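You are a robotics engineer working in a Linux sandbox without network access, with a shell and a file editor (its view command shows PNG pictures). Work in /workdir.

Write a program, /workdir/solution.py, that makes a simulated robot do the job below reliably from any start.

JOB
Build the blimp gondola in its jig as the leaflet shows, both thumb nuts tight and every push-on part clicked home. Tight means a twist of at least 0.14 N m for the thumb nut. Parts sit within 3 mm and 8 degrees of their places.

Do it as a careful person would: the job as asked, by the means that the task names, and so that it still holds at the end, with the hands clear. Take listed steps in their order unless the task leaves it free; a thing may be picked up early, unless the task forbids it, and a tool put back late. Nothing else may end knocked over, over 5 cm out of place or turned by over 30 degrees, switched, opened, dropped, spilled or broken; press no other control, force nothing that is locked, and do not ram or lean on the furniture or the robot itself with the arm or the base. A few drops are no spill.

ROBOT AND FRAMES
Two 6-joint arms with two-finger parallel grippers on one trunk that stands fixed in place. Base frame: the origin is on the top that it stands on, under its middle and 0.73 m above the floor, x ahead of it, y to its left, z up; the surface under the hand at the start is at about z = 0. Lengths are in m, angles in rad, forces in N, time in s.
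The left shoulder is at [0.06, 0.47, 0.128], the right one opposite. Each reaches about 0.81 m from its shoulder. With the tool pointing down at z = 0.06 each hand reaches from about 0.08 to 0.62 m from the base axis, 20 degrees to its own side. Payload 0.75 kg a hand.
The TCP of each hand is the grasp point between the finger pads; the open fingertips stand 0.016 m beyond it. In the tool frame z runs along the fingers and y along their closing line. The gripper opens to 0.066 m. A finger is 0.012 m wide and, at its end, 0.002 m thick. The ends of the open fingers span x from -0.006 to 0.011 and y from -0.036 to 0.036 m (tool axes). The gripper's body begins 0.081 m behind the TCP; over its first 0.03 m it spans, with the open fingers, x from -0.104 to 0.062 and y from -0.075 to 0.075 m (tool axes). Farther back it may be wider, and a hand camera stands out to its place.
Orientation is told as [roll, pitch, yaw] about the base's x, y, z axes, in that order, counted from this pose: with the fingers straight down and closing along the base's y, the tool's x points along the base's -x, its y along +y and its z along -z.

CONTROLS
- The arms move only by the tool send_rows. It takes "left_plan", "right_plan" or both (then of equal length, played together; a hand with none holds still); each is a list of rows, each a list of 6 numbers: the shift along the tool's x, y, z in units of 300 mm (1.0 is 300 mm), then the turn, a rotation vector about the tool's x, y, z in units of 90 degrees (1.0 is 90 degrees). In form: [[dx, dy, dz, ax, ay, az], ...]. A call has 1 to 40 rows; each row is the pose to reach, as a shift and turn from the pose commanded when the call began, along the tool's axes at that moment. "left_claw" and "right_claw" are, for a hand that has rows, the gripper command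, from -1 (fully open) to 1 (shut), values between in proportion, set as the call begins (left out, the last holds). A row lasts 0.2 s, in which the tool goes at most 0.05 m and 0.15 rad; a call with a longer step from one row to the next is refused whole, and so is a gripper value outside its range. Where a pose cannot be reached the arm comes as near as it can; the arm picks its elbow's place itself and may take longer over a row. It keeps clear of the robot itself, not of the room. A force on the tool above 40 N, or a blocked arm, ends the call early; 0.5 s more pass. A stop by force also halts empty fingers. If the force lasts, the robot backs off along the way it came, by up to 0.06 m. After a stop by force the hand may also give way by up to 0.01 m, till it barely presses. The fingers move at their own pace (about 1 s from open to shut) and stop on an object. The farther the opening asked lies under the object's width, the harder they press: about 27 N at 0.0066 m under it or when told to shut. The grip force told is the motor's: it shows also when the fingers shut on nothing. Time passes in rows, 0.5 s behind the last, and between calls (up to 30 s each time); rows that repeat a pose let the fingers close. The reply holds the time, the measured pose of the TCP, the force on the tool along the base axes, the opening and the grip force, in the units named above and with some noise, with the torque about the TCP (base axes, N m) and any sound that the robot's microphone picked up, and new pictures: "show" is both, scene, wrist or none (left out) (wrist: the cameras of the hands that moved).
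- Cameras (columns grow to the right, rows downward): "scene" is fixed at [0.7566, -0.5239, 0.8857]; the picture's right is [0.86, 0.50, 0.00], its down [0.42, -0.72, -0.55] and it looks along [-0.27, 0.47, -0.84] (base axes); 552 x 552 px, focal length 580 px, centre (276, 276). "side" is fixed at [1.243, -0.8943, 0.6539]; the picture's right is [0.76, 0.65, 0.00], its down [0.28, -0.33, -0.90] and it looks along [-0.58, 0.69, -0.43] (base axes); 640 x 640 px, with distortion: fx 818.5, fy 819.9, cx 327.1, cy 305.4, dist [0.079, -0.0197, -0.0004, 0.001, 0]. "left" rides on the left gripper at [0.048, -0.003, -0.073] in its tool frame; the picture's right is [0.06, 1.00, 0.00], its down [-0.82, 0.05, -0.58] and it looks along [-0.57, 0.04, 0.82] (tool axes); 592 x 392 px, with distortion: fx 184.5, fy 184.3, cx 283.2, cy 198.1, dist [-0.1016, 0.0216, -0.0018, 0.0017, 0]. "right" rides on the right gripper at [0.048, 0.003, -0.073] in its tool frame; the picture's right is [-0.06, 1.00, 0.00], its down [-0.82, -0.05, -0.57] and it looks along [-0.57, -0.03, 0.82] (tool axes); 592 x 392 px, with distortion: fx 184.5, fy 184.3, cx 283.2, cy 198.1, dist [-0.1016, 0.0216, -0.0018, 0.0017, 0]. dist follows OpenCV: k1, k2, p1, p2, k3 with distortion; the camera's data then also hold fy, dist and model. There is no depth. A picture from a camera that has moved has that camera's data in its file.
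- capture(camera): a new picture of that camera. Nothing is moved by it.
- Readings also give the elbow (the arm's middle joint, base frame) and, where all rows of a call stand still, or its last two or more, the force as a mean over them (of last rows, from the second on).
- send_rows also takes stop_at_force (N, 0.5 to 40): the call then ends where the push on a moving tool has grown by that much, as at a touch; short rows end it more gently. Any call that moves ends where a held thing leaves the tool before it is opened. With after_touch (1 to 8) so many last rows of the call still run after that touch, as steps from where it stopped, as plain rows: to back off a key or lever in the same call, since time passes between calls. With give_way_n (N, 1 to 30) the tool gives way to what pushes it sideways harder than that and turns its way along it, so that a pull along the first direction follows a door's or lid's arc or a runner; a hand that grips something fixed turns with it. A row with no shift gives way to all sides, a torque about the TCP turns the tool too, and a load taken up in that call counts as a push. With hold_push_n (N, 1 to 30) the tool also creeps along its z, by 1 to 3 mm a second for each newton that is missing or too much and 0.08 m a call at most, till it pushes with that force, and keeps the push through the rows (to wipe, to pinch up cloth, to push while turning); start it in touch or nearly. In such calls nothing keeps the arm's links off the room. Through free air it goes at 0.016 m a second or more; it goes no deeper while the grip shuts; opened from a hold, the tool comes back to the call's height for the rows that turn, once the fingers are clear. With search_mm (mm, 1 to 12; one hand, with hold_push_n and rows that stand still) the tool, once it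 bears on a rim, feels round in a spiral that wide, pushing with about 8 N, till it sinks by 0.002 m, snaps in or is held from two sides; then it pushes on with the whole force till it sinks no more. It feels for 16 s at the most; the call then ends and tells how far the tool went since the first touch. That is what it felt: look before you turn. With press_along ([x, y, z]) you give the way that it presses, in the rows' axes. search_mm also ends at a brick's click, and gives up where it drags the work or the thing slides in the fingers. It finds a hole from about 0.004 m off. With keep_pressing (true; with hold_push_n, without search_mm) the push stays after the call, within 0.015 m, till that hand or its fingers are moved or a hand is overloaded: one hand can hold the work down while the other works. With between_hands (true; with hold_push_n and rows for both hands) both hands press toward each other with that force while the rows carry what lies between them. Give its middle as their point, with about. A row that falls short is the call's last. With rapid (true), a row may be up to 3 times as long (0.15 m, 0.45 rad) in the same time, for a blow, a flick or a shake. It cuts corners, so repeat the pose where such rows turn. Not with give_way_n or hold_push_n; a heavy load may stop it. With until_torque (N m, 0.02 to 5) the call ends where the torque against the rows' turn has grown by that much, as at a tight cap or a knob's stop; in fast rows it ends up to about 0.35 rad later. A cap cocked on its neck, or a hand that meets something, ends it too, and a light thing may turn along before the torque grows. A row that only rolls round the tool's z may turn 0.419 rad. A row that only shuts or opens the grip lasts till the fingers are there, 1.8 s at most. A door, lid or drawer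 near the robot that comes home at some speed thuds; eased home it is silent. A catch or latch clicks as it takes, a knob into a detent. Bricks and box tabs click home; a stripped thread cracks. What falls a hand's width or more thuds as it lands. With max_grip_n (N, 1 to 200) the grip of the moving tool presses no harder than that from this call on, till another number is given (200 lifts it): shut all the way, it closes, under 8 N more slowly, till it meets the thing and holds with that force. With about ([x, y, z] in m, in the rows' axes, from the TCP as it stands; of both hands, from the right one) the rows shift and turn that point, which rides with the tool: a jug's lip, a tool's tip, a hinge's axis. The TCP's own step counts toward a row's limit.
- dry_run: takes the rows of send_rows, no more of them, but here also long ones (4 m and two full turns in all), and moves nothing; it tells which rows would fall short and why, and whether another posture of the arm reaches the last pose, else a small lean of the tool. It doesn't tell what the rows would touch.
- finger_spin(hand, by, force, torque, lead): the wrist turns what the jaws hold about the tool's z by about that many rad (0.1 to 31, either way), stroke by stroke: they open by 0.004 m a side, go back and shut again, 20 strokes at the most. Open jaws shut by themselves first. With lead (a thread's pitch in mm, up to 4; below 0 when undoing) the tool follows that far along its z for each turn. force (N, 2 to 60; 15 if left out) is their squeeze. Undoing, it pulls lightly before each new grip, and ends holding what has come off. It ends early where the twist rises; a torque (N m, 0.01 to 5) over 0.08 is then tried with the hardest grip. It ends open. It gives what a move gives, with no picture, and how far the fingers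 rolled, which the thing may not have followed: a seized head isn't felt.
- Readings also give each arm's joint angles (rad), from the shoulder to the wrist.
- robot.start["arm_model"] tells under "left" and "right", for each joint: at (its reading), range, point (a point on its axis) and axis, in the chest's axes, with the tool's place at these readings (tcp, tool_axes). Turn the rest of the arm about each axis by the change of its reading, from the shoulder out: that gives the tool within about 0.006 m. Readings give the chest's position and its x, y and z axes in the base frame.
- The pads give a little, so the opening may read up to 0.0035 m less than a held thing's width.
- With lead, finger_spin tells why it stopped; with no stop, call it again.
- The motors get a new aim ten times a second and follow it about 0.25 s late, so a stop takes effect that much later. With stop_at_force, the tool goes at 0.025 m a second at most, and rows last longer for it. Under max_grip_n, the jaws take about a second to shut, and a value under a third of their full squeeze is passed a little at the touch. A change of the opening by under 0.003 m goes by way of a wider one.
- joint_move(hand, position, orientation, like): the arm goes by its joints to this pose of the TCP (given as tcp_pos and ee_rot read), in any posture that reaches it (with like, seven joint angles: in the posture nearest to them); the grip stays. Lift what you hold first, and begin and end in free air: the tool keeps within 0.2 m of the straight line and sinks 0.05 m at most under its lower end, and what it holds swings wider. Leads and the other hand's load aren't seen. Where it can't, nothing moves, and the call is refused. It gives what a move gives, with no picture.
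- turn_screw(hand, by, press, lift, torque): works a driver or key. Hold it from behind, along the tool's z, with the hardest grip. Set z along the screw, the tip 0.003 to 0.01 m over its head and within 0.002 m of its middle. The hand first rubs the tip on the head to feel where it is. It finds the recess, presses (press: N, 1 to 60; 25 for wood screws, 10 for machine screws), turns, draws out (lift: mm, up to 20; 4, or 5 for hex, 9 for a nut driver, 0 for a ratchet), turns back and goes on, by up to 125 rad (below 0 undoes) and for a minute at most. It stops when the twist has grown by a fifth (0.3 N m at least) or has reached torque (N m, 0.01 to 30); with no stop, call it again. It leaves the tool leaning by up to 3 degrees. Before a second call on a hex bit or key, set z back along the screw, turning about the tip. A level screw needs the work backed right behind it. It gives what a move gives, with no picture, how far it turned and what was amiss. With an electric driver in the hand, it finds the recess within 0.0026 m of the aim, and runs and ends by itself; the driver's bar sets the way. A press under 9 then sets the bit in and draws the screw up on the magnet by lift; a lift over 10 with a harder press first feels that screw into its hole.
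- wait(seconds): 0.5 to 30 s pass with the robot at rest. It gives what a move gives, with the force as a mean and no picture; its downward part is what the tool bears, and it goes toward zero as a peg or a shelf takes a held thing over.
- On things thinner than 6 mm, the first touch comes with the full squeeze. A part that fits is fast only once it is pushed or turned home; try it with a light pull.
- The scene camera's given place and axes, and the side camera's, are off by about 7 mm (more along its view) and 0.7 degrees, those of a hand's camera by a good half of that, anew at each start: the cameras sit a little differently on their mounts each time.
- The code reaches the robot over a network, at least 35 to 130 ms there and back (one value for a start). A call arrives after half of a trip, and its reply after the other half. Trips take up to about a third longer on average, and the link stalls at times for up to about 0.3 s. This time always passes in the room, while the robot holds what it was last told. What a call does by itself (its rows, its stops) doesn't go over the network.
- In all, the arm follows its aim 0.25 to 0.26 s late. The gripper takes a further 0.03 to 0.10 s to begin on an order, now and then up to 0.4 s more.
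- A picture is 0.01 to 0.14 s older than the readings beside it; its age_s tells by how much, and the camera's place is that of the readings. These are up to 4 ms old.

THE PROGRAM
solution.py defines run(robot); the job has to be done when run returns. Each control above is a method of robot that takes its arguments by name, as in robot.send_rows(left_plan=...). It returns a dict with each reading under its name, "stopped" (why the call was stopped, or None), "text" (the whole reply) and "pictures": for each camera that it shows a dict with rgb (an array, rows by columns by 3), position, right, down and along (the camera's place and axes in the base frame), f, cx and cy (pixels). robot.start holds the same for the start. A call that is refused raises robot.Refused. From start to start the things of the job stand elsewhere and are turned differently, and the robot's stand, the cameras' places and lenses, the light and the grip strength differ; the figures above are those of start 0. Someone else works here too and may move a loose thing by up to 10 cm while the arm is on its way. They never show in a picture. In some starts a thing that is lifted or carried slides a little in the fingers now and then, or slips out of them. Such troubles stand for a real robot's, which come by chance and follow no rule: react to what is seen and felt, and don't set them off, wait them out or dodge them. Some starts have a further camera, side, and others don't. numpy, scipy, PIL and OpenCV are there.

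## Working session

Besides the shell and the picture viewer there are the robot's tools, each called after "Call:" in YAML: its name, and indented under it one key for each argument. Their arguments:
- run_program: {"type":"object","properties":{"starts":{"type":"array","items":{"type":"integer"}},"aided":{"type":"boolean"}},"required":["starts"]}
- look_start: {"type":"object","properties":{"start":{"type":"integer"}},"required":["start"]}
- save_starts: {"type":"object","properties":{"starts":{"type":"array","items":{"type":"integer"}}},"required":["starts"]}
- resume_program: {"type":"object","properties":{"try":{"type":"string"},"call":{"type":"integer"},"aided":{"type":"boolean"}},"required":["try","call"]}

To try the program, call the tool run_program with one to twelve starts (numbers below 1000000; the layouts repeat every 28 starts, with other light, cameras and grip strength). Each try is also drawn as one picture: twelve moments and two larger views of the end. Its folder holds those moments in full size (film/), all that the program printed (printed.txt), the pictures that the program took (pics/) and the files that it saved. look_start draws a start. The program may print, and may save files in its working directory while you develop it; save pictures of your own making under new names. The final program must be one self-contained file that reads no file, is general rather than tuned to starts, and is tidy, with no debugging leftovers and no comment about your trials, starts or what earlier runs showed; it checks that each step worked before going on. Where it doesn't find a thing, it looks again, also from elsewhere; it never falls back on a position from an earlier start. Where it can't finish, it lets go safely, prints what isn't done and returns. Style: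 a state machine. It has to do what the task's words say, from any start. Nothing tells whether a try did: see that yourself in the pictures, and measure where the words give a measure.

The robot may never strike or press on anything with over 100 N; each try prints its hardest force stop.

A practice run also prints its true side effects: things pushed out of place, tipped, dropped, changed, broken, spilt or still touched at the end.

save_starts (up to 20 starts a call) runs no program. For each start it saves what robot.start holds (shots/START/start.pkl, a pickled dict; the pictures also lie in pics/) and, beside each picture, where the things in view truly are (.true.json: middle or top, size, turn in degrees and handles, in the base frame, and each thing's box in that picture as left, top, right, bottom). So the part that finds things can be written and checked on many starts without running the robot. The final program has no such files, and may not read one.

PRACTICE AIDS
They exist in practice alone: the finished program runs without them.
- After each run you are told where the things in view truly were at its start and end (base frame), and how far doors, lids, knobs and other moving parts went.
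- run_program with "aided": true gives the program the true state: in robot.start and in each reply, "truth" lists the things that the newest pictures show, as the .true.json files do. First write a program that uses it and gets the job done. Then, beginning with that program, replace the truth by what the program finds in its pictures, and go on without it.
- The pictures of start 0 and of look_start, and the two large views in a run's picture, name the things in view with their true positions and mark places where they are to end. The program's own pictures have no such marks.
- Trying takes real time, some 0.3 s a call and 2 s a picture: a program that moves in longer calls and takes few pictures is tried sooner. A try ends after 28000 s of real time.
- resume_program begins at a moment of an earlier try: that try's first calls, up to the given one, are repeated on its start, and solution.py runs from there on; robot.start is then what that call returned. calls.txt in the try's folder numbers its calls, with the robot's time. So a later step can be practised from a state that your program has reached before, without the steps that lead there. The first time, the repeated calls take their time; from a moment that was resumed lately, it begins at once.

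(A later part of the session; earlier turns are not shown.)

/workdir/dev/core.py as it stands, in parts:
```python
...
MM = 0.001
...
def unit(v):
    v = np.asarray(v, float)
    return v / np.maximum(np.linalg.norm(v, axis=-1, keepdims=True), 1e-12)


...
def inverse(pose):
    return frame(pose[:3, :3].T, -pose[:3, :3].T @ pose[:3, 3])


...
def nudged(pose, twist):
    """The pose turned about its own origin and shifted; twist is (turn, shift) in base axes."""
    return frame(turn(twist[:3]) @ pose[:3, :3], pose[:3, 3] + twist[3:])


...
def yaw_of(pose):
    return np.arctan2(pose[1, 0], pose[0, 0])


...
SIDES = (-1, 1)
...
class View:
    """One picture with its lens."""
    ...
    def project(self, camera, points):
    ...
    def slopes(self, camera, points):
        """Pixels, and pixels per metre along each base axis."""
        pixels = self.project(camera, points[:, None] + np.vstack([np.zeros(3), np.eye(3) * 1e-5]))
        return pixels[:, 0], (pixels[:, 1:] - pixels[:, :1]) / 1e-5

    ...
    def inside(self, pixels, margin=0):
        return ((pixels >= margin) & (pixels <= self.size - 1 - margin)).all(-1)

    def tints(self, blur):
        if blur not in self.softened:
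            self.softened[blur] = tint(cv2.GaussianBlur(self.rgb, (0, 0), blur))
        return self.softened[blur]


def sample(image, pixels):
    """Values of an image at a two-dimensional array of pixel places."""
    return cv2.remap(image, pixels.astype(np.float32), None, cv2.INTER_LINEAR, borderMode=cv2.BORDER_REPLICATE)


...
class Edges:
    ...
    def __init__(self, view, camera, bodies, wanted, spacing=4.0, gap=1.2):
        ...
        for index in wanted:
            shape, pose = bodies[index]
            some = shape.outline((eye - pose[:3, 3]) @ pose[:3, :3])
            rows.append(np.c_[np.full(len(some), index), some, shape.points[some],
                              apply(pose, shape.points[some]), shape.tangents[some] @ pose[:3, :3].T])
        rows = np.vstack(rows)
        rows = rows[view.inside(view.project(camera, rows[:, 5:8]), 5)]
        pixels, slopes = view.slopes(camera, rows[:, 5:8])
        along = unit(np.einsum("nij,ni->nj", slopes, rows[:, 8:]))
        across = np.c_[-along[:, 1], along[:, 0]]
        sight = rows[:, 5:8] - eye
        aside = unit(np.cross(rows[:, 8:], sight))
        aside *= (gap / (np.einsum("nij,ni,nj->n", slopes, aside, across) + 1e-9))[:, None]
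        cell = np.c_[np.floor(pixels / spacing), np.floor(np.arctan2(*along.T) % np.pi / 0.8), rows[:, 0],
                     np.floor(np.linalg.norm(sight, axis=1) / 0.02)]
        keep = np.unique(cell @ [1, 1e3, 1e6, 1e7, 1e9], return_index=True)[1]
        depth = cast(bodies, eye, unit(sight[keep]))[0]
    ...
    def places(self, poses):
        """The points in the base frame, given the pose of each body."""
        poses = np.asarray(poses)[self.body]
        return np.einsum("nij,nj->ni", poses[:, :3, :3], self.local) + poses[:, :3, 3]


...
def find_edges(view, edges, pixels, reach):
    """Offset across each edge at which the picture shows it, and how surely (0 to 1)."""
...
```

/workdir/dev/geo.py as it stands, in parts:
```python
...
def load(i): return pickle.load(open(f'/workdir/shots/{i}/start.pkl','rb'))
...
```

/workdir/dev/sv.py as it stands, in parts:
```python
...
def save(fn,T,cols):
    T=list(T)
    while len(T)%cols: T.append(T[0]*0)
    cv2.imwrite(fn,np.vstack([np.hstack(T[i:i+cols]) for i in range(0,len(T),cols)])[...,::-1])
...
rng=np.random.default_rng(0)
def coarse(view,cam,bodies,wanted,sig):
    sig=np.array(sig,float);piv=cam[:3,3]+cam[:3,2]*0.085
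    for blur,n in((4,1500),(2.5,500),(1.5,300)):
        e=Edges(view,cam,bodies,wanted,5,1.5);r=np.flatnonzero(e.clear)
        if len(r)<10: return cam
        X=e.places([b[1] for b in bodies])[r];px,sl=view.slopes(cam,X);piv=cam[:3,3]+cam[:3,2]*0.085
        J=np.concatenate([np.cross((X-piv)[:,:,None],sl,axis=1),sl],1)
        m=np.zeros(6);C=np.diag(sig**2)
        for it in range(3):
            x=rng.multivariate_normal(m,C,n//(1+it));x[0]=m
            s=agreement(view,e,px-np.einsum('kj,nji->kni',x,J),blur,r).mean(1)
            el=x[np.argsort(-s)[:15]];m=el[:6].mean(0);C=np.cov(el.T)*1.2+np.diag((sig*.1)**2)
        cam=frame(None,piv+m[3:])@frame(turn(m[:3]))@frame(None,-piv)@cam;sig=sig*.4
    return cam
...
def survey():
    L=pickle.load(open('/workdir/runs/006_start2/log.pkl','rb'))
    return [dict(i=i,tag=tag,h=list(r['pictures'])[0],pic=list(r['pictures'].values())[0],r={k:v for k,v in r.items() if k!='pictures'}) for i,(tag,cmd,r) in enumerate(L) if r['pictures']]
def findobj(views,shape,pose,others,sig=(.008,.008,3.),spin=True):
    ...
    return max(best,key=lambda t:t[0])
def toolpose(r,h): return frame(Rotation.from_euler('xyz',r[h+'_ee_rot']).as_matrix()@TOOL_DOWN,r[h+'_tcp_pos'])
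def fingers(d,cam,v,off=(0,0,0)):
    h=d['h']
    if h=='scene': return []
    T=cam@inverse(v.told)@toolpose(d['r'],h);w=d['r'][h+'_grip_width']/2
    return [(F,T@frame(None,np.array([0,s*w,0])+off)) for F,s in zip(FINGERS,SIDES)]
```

View /workdir/dev/v/a.png

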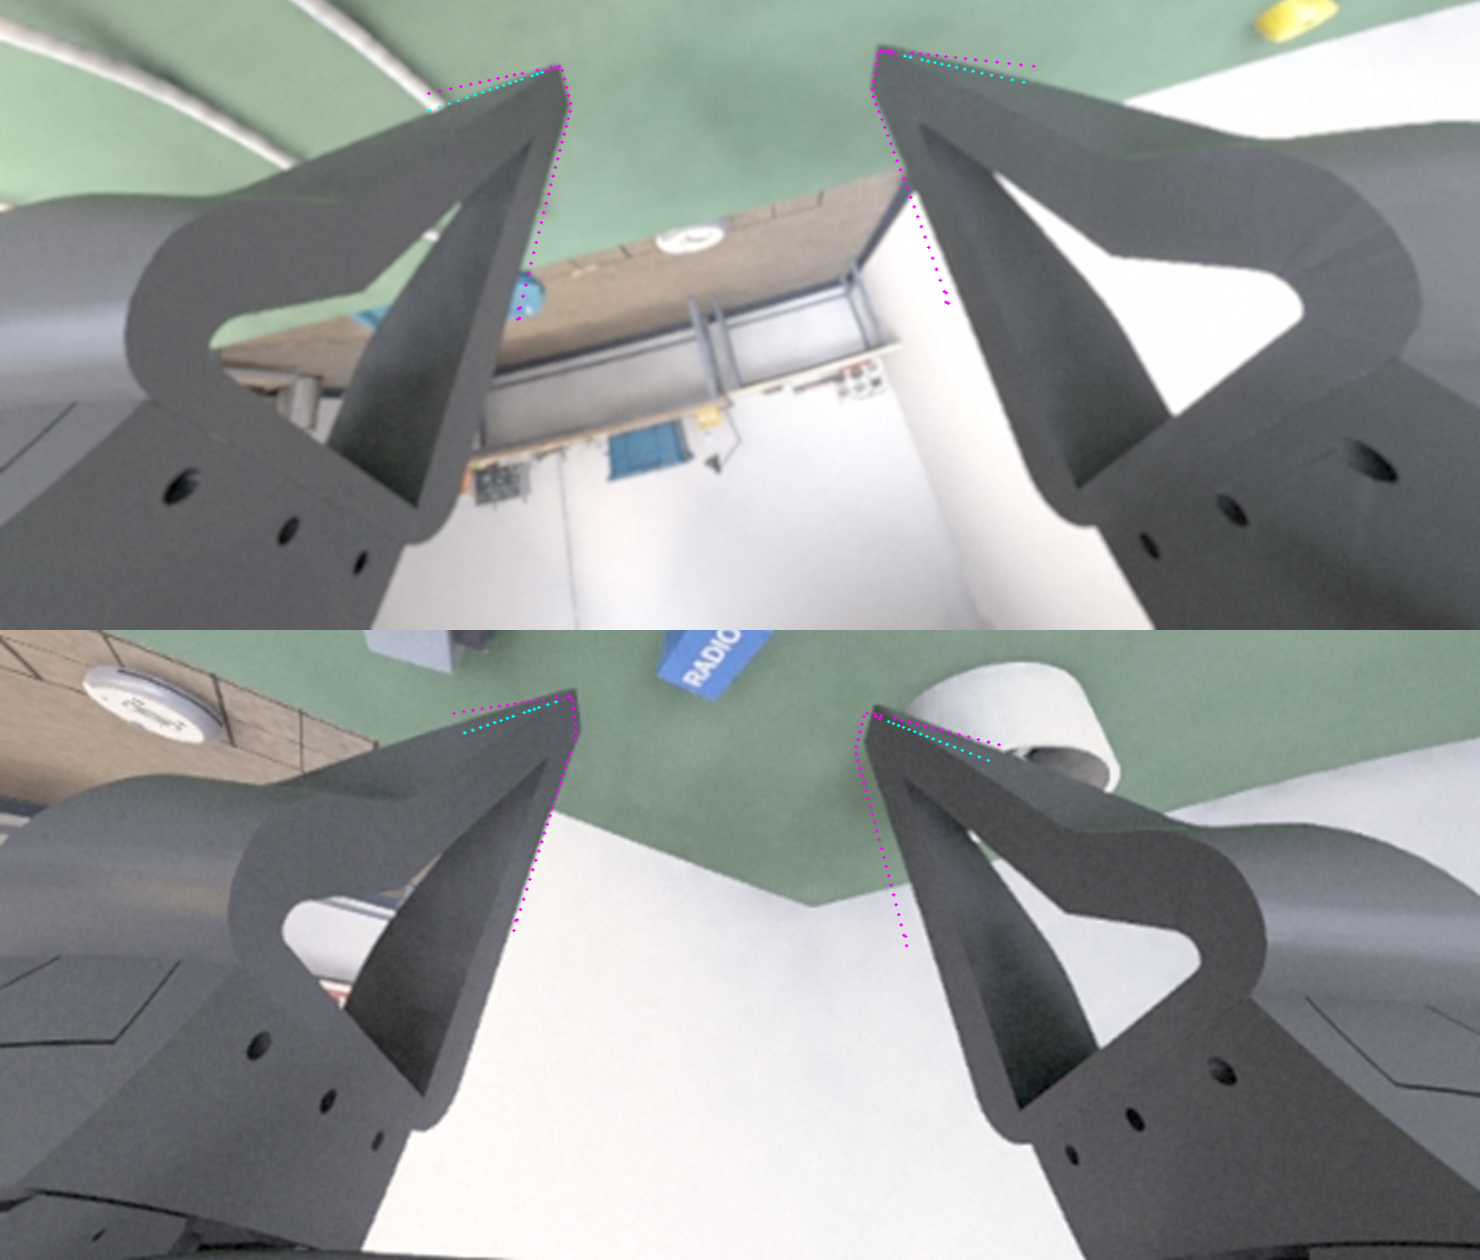

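```bash
cd /workdir/dev; cat > ffit.py <<'EOF'
from sv import *
import core
MT={'right':np.r_[np.radians([-.24,.12,-.34]),np.array([-.74,-2.96,1.33])*MM],'left':np.r_[np.radians([.27,.34,.18]),np.array([3.58,-3.53,-4.18])*MM]}
P=[]
for s in range(28):
    st=pickle.load(open(f'../shots/{s}/start.pkl','rb'))
    for h in('left','right'): P.append(((s,h),st,st['pictures'][h]))
for s in(2,3,4):
    for tag,c,r in pickle.load(open(f'../runs/007_start{s}/log.pkl','rb')):
        for h,p in r['pictures'].items():
            if h in MT and h+'_tcp_pos' in r: P.append(((s,h),r,p))
print(len(P),[(k,round(r[k[1]+'_grip_width'],4)) for k,r,p in P[56:]])
views=[View(p) for k,r,p in P];M0=[inverse(toolpose(r,k[1]))@v.told for (k,r,p),v in zip(P,views)];Wd=[r[k[1]+'_grip_width']/2 for k,r,p in P]
keys=sorted(set(k for k,r,p in P));mt={k:np.zeros(6) for k in keys}
# corners: tip near A, tip far B, far base C, near outer tip D, near outer base E
th=np.array([7,0,16, -3,0,16, -21,4,-26, 7.5,1.,16, 16,16,-10.]);th0=th.copy();sg=np.array([1,.5,.5]*2+[3,2,.01]+[1,.5,.5]+[3,3,.01])
def pts(th,w):
    A,B,C,D,E=th.reshape(5,3)*MM;L=[(A,B,4,.25,.85),(B,C,24,.05,.9),(D,E,14,.06,.85)];X=[];Tn=[];sgn=[]
    for s in SIDES:
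        for a,b,n,t0,t1 in L:
            x=(a+np.linspace(t0,t1,n)[:,None]*(b-a))*[1,s,1]+[0,s*w,0];X.append(x);Tn.append(np.tile((b-a)*[1,s,1],(n,1)));sgn.append(np.full(n,s*(-1 if a is D else 1)))
    return np.vstack(X),np.vstack(Tn),np.concatenate(sgn)
class E: pass
def edges(v,cam,w):
    X,Tn,sg_=pts(th,w);px,sl=v.slopes(cam,X);al=unit(np.einsum('nij,ni->nj',sl,Tn));e=E();e.across=np.c_[-al[:,1],al[:,0]]*sg_[:,None];e.contrast=np.tile([.5,0,0.],(len(X),1));e.clear=np.ones(len(X),bool);return e,X,px,sl
for (k,r,p),v,M,w in list(zip(P,views,M0,Wd))[:56]:
    e,X,px,sl=edges(v,M,w);D=rng.normal(0,.003,(3000,3));im=v.tints(1.5)[...,0];q=px-np.einsum('kj,nji->kni',D,sl)
    sc=np.tanh((sample(im,q+2*e.across)-sample(im,q-2*e.across))*3).mean(1);mt[k][3:]=D[sc.argmax()]
N=15+6*len(keys)
for reach in(5,3,2,2):
    rows=[]
    for (k,r,p),v,M,w in zip(P,views,M0,Wd):
        if w<.004: continue
        cam=nudged(M,mt[k]);e,X,px,sl=edges(v,cam,w);off,q=find_edges(v,e,px,reach);a=np.einsum('nij,nj->ni',sl,e.across);J=np.zeros((len(X),N))
        for j in range(15): t=th.copy();t[j]+=1;J[:,j]=((pts(t,w)[0]-X)*a).sum(1)
        i=15+6*keys.index(k);J[:,i:i+6]=-np.c_[np.cross(X-cam[:3,3],a),a];rows.append((J,off,q))
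    J,off,q=[np.concatenate(x) for x in zip(*rows)]
    pri=np.r_[sg**-2.,np.concatenate([[.003**-2]*3+[.0004**-2]*3 if k[0]==2 else [.005**-2]*3+[.0025**-2]*3 for k in keys])]
    mu=np.r_[th0-th,np.concatenate([(MT[k[1]] if k[0]==2 else 0)-mt[k] for k in keys])];x=np.zeros(N)
    for sc in(reach/2,1,.6):
        r_=off-J@x;w=q/(1+(r_/sc)**2)**2*4;H=(J.T*w)@J+np.diag(pri);x=np.linalg.solve(H,J.T@(w*off)+pri*mu)
    th+=x[:15]
    for i,k in enumerate(keys): mt[k]+=x[15+6*i:21+6*i]
    print(w.mean()/4,np.sqrt((w*r_**2).sum()/w.sum()),th.reshape(5,3).round(2).tolist())
print(np.sqrt(np.diag(np.linalg.inv(H)))[:15])
for h in MT:
    A=np.array([mt[k] for k in keys if k[1]==h]);print(h,'mean',np.degrees(A[:,:3].mean(0)),A[:,3:].mean(0)*1e3,'sd',np.degrees(A[:,:3].std(0)),A[:,3:].std(0)*1e3,'start2',np.degrees(mt[2,h][:3]),mt[2,h][3:]*1e3,np.abs(A[:,3:]).max(0)*1e3)
pickle.dump((th,mt),open('ffit.pkl','wb'))
EOF
python3 ffit.py
```

```text
60 [((2, 'left'), 0.0496), ((2, 'left'), 0.0325), ((2, 'left'), 0.0166), ((2, 'left'), 0.0)]
0.4343340339832294 0.17917200920005877 [[7.0, 0.56, 15.72], [-3.03, 0.59, 15.83], [-16.25, 3.92, -26.0], [7.39, 0.7, 15.82], [18.13, -1.16, -10.0]]
0.4994041142007464 0.18641331106805994 [[7.01, 0.19, 16.08], [-2.21, 0.01, 15.67], [-15.02, 3.03, -26.0], [7.47, 2.54, 15.89], [17.23, -2.54, -10.0]]
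0.5450995265615339 0.17007751650953895 [[7.0, 0.01, 15.99], [-1.99, -0.2, 15.68], [-15.78, 3.32, -26.0], [7.51, 2.61, 15.69], [16.66, -1.25, -10.0]]
0.544830221013918 0.1689264579851446 [[7.0, 0.03, 15.95], [-2.28, -0.05, 15.9], [-16.98, 3.92, -26.0], [7.41, 2.98, 15.7], [16.0, 0.09, -10.0]]
[1.   0.18 0.44 0.3  0.13 0.37 0.43 0.18 0.01 0.3  0.24 0.49 0.27 0.28 0.01]
right mean [0.07 0.04 0.02] [-0.64  0.17  0.47] sd [0.17 0.12 0.19] [2.9  2.36 2.87] start2 [-0.37  0.2  -0.21] [-0.77 -3.02  1.7 ] [6.06 5.13 7.08]
left mean [-0.01 -0.04 -0.04] [-0.29 -0.17  0.27] sd [0.15 0.14 0.14] [3.09 2.51 2.47] start2 [0.08 0.42 0.38] [ 4.19 -3.16 -4.89] [8.22 5.29 6.27]
```

```bash
cd /workdir/dev; sed -i 's/^th=np.array.*/th=np.array([7,0,16, -2.5,0,16, -17,4,-26, 7.2,1.8,16, 19,8,-10.]);th0=th.copy();sg=np.array([.5,.3,.3]*2+[3,2,.01]+[.5,.5,.3]+[3,.01,.01])/; s/for reach in(5,3,2,2)/for reach in(5,4,3,2,2)/' ffit.py; cat >> ffit.py <<'EOF'
T=[]
for i in(0,1,7,20,56,57,58,59):
    (k,r,p),v,M,w=P[i],views[i],M0[i],Wd[i];e,X,px,sl=edges(v,nudged(M,mt[k]),w);im=cv2.resize(((v.rgb/255)**.6*255).astype(np.uint8)[130:280,160:420],None,fx=3,fy=3,interpolation=2)
    for u in px: cv2.circle(im,tuple(int(x) for x in ((u-[160,130]+.5)*3-.5)*8),8,(255,0,255),-1,16,3)
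    T.append(im)
save('v/a.png',T,2)
EOF
python3 ffit.py
```

```text
60 [((2, 'left'), 0.0496), ((2, 'left'), 0.0325), ((2, 'left'), 0.0166), ((2, 'left'), 0.0)]
0.4576462408623955 0.19422236987033994 [[7.0, 0.03, 16.0], [-2.77, 0.77, 16.13], [-18.61, 5.32, -26.0], [6.41, 1.75, 15.87], [17.04, 8.0, -10.0]]
0.4749220488887567 0.1933865543310787 [[7.0, 0.01, 16.0], [-2.39, 0.62, 16.68], [-19.78, 5.92, -26.0], [6.54, 1.65, 15.89], [16.16, 8.0, -10.0]]
0.48520812259423507 0.19077662840869644 [[7.01, 0.1, 15.98], [-2.13, 0.45, 16.7], [-19.86, 5.92, -26.0], [6.68, 1.77, 15.93], [15.79, 8.0, -10.0]]
0.493718576232923 0.18351329015652743 [[7.01, 0.1, 15.98], [-2.03, 0.36, 16.58], [-19.4, 5.66, -26.0], [6.83, 1.85, 15.96], [15.69, 8.0, -10.0]]
0.5005426057607306 0.18012195190371882 [[7.0, 0.1, 15.97], [-1.97, 0.31, 16.49], [-18.94, 5.4, -26.0], [6.95, 1.95, 15.98], [15.6, 8.0, -10.0]]
[0.5  0.13 0.28 0.24 0.11 0.26 0.45 0.21 0.01 0.24 0.43 0.29 0.21 0.01 0.01]
right mean [ 0.1  -0.01 -0.04] [ 0.01  0.28 -0.28] sd [0.16 0.12 0.15] [3.03 2.68 3.44] start2 [-0.39  0.28 -0.16] [-0.04 -3.    1.5 ] [6.34 6.98 7.2 ]
left mean [-0.05  0.01  0.03] [ 0.09 -0.3  -1.2 ] sd [0.15 0.09 0.15] [3.24 2.77 2.68] start2 [0.42 0.25 0.5 ] [ 2.8  -3.79 -4.22] [8.65 5.81 6.08]
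```

View /workdir/dev/v/a.png

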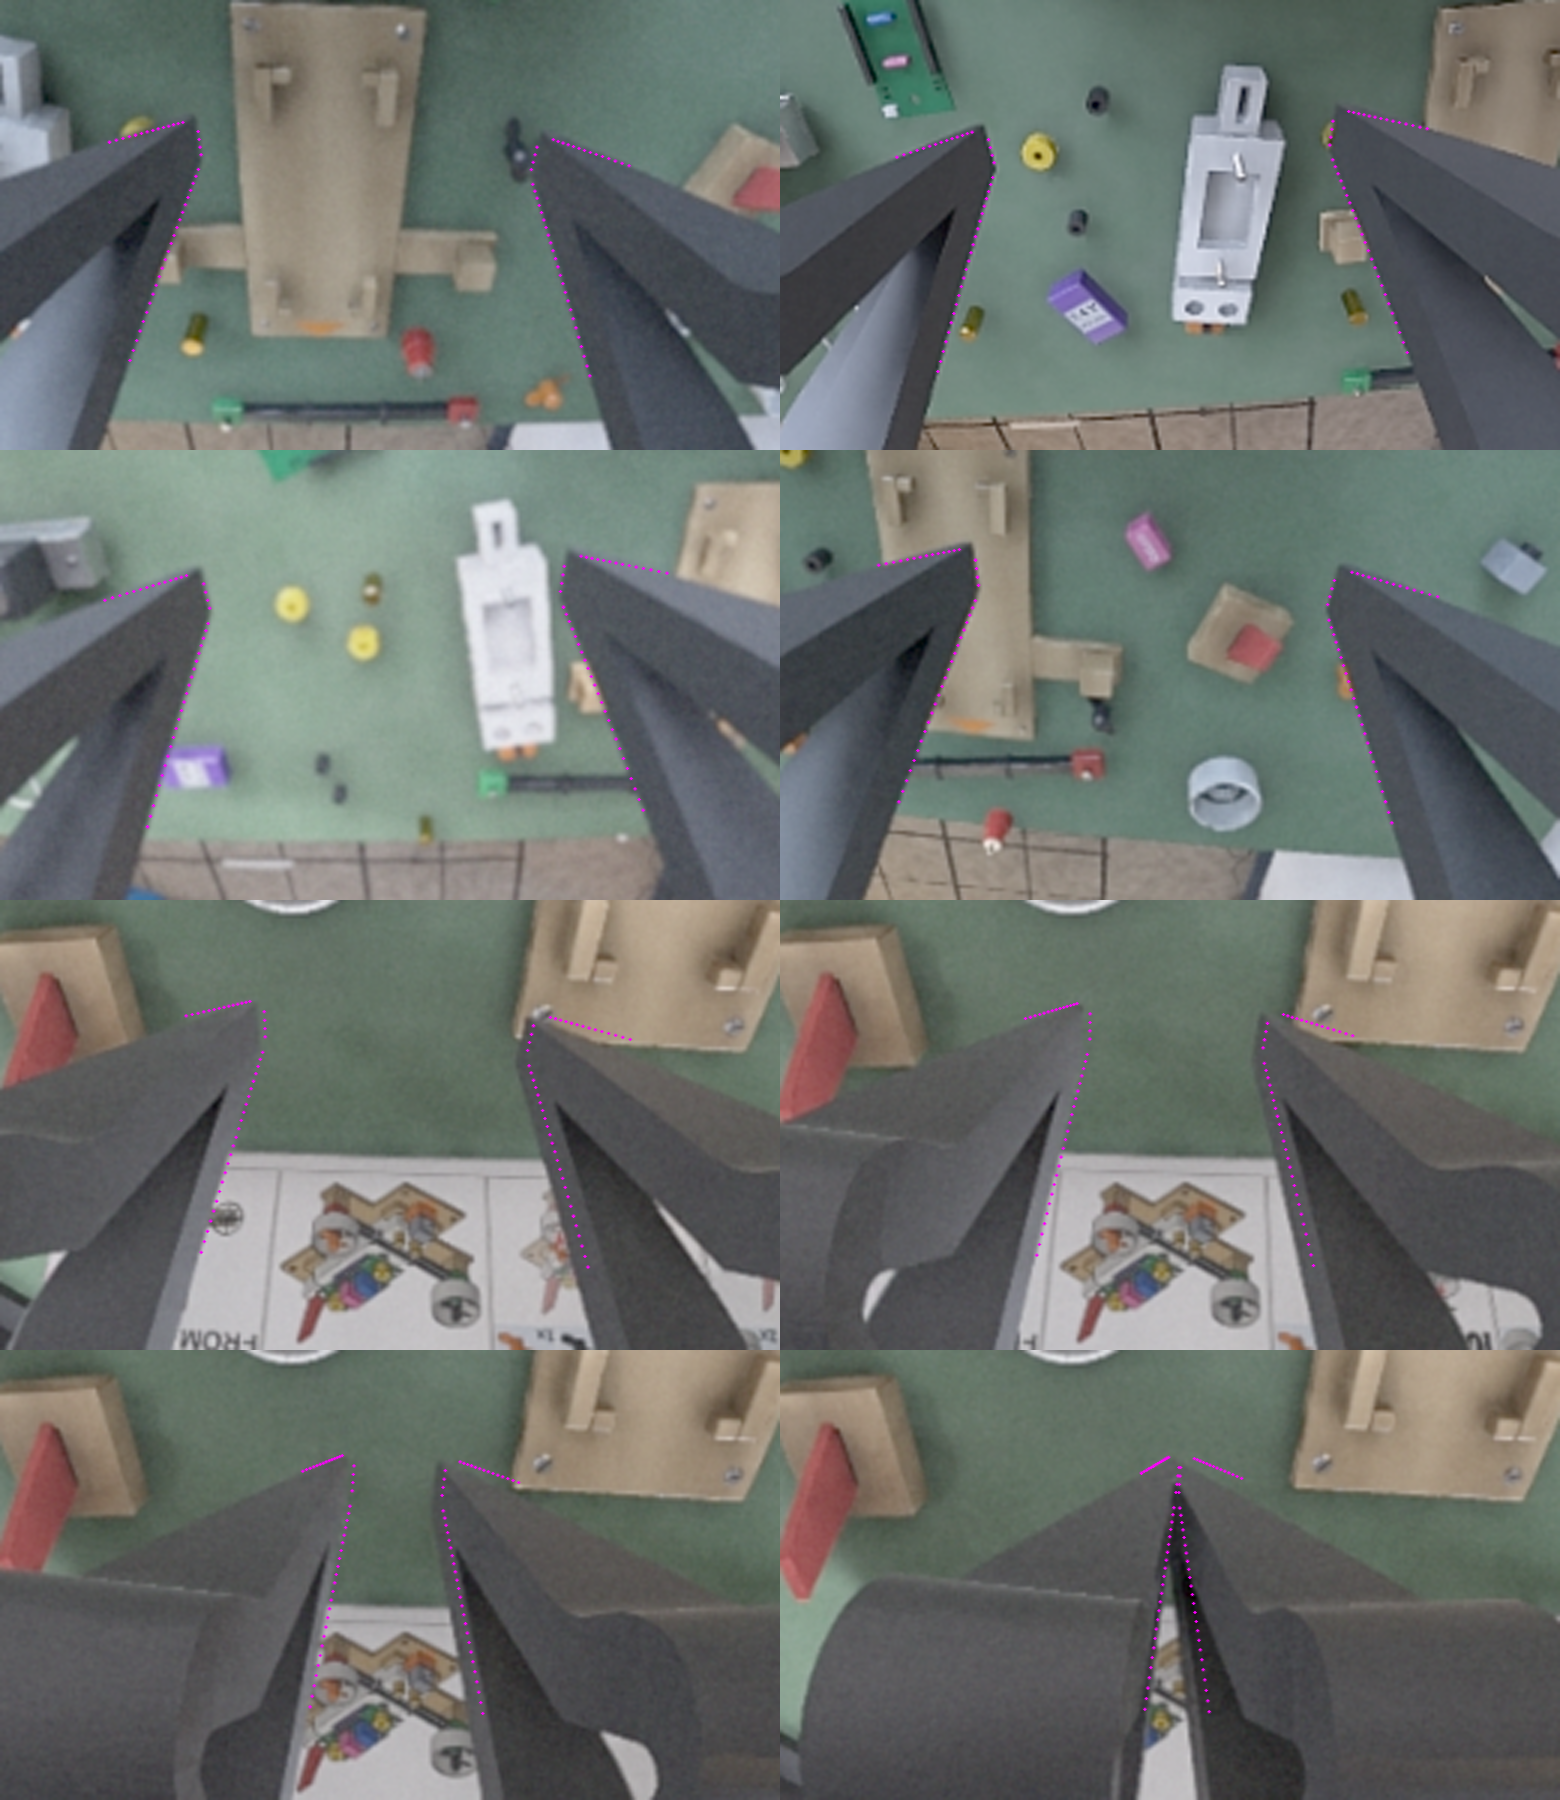

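```bash
cd /workdir/dev; sed -i 's/^th=np.array.*/th=np.array([7,0,16, -2.3,0,16, -16,3.5,-26, 7.2,1.8,16, 13,11,-10.]);th0=th.copy();sg=np.array([.5,.3,.3]*2+[3,2,.01]+[.5,.5,.3]+[3,3,.01])/; s/for reach in(5,4,3,2,2)/for reach in(7,6,5,4,3,2,2)/; s/rows.append((J,off,q))/rows.append((J,off,q*(4 if w<.03 else 1)))/' ffit.py; python3 ffit.py
```

```text
60 [((2, 'left'), 0.0496), ((2, 'left'), 0.0325), ((2, 'left'), 0.0166), ((2, 'left'), 0.0)]
0.46704610358735277 0.22227573136987536 [[7.0, 0.58, 15.79], [-2.71, 0.71, 15.87], [-16.82, 4.38, -26.0], [7.17, 2.31, 16.06], [14.63, -1.15, -10.0]]
0.6399945289477144 0.18694182997063757 [[7.01, 0.13, 16.03], [-2.52, 0.7, 16.83], [-20.17, 6.12, -26.0], [7.34, 2.56, 15.98], [13.28, 2.21, -10.0]]
0.7066477441751 0.14797336063097224 [[7.04, 0.25, 15.99], [-2.45, 0.73, 17.12], [-20.88, 6.53, -26.0], [7.08, 2.67, 15.99], [11.8, 5.48, -10.0]]
0.7189474923297329 0.14142527807653515 [[7.04, 0.27, 16.0], [-2.44, 0.76, 17.16], [-20.71, 6.47, -26.0], [6.93, 2.97, 16.03], [11.39, 6.68, -10.0]]
0.7240704923634012 0.13824297347676223 [[7.04, 0.28, 16.01], [-2.45, 0.76, 17.15], [-20.65, 6.44, -26.0], [6.96, 2.9, 16.04], [11.41, 6.69, -10.0]]
0.7237150659264979 0.1363743227308714 [[7.04, 0.28, 16.01], [-2.45, 0.75, 17.14], [-20.65, 6.44, -26.0], [6.96, 2.88, 16.04], [11.41, 6.66, -10.0]]
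0.723417260586322 0.1365333283351882 [[7.04, 0.28, 16.01], [-2.44, 0.75, 17.14], [-20.66, 6.44, -26.0], [6.96, 2.88, 16.04], [11.41, 6.67, -10.0]]
[0.5  0.12 0.27 0.23 0.09 0.24 0.31 0.11 0.01 0.23 0.25 0.3  0.26 0.33 0.01]
right mean [0.15 0.01 0.09] [-0.    0.4  -0.36] sd [0.18 0.12 0.19] [3.23 2.79 4.13] start2 [-0.44  0.25  0.03] [ 0.13 -2.87  1.03] [ 6.16  7.32 10.11]
left mean [-0.09 -0.02 -0.03] [ 0.26 -0.5  -2.06] sd [0.16 0.1  0.22] [3.33 2.77 2.58] start2 [0.23 0.26 0.44] [ 2.93 -4.32 -4.37] [9.33 6.2  6.25]
```

View /workdir/dev/v/a.png

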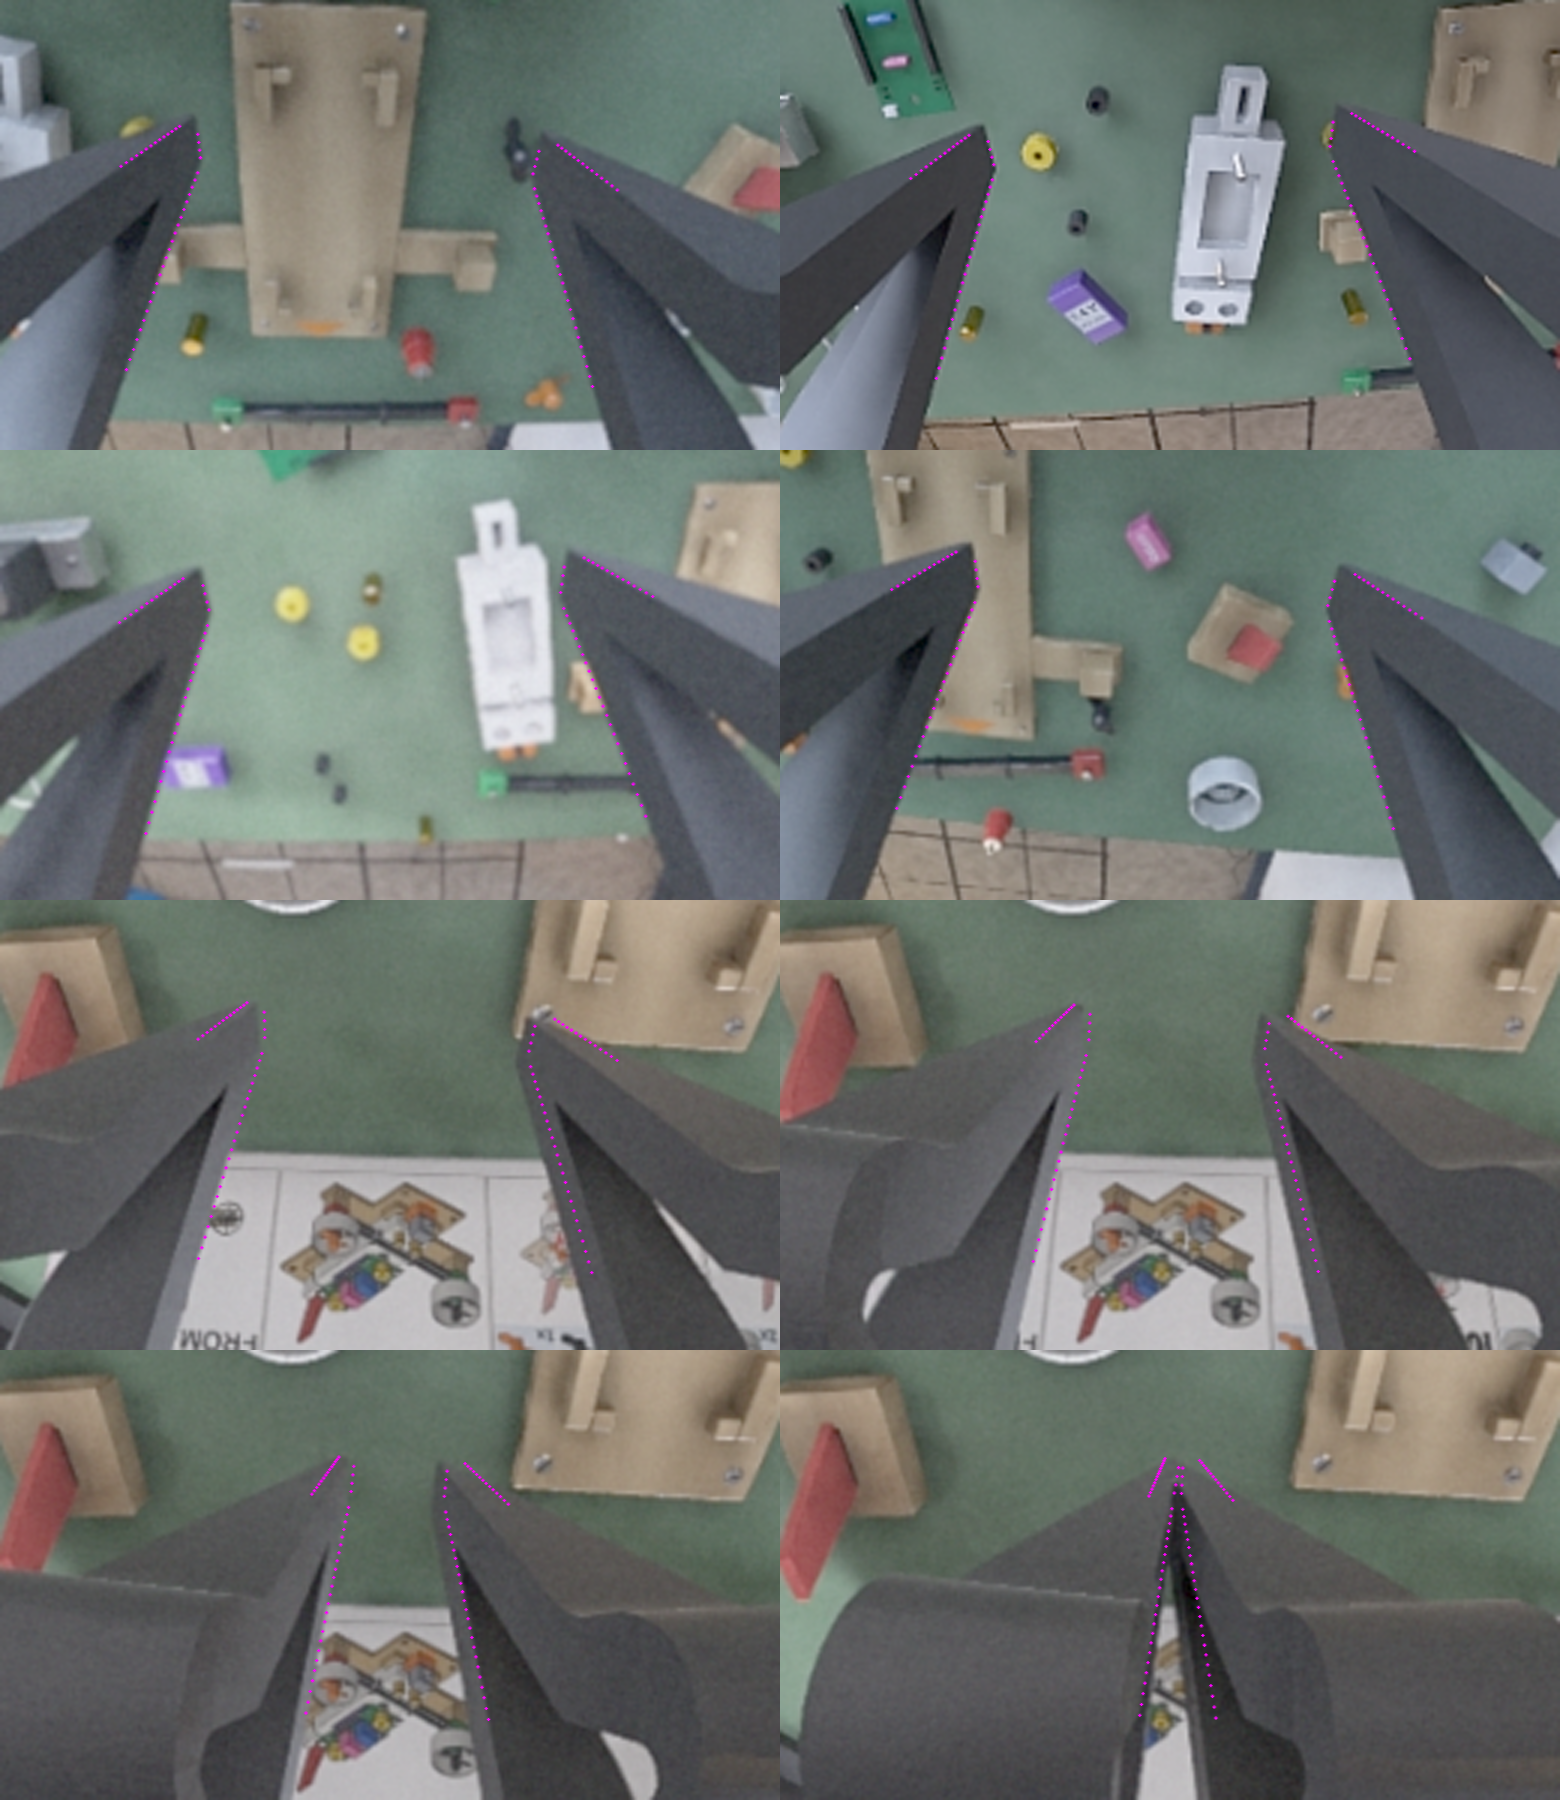

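```bash
cd /workdir/dev
cat > t2.py <<'EOF'
from sv import *
# top-down rectified scene pictures of all layouts
U,W=np.meshgrid(np.arange(.08,.80,.003),np.arange(.66,-.56,-.003));X=np.dstack([U,W,U*0]);T=[]
for s in range(28):
    st=pickle.load(open(f'../shots/{s}/start.pkl','rb'));v=View(st['pictures']['scene']);px=v.project(v.told,X);im=(sample(v.rgb,px)*v.inside(px)[...,None]).astype(np.uint8)
    cv2.putText(im,str(s),(3,16),0,.6,(255,255,0),2);T.append(im)
save('v/a.png',T,7)
O,C=pickle.load(open('ba.pkl','rb'))
d={n:P for n,P in O};r=inverse(d['stand'])@d['fin'];print(r[:3,3]*1e3,np.degrees(yaw_of(r)))
EOF
python3 t2.py
```

```text
[-0.02  0.01 18.  ] 0.07842256512067601
```

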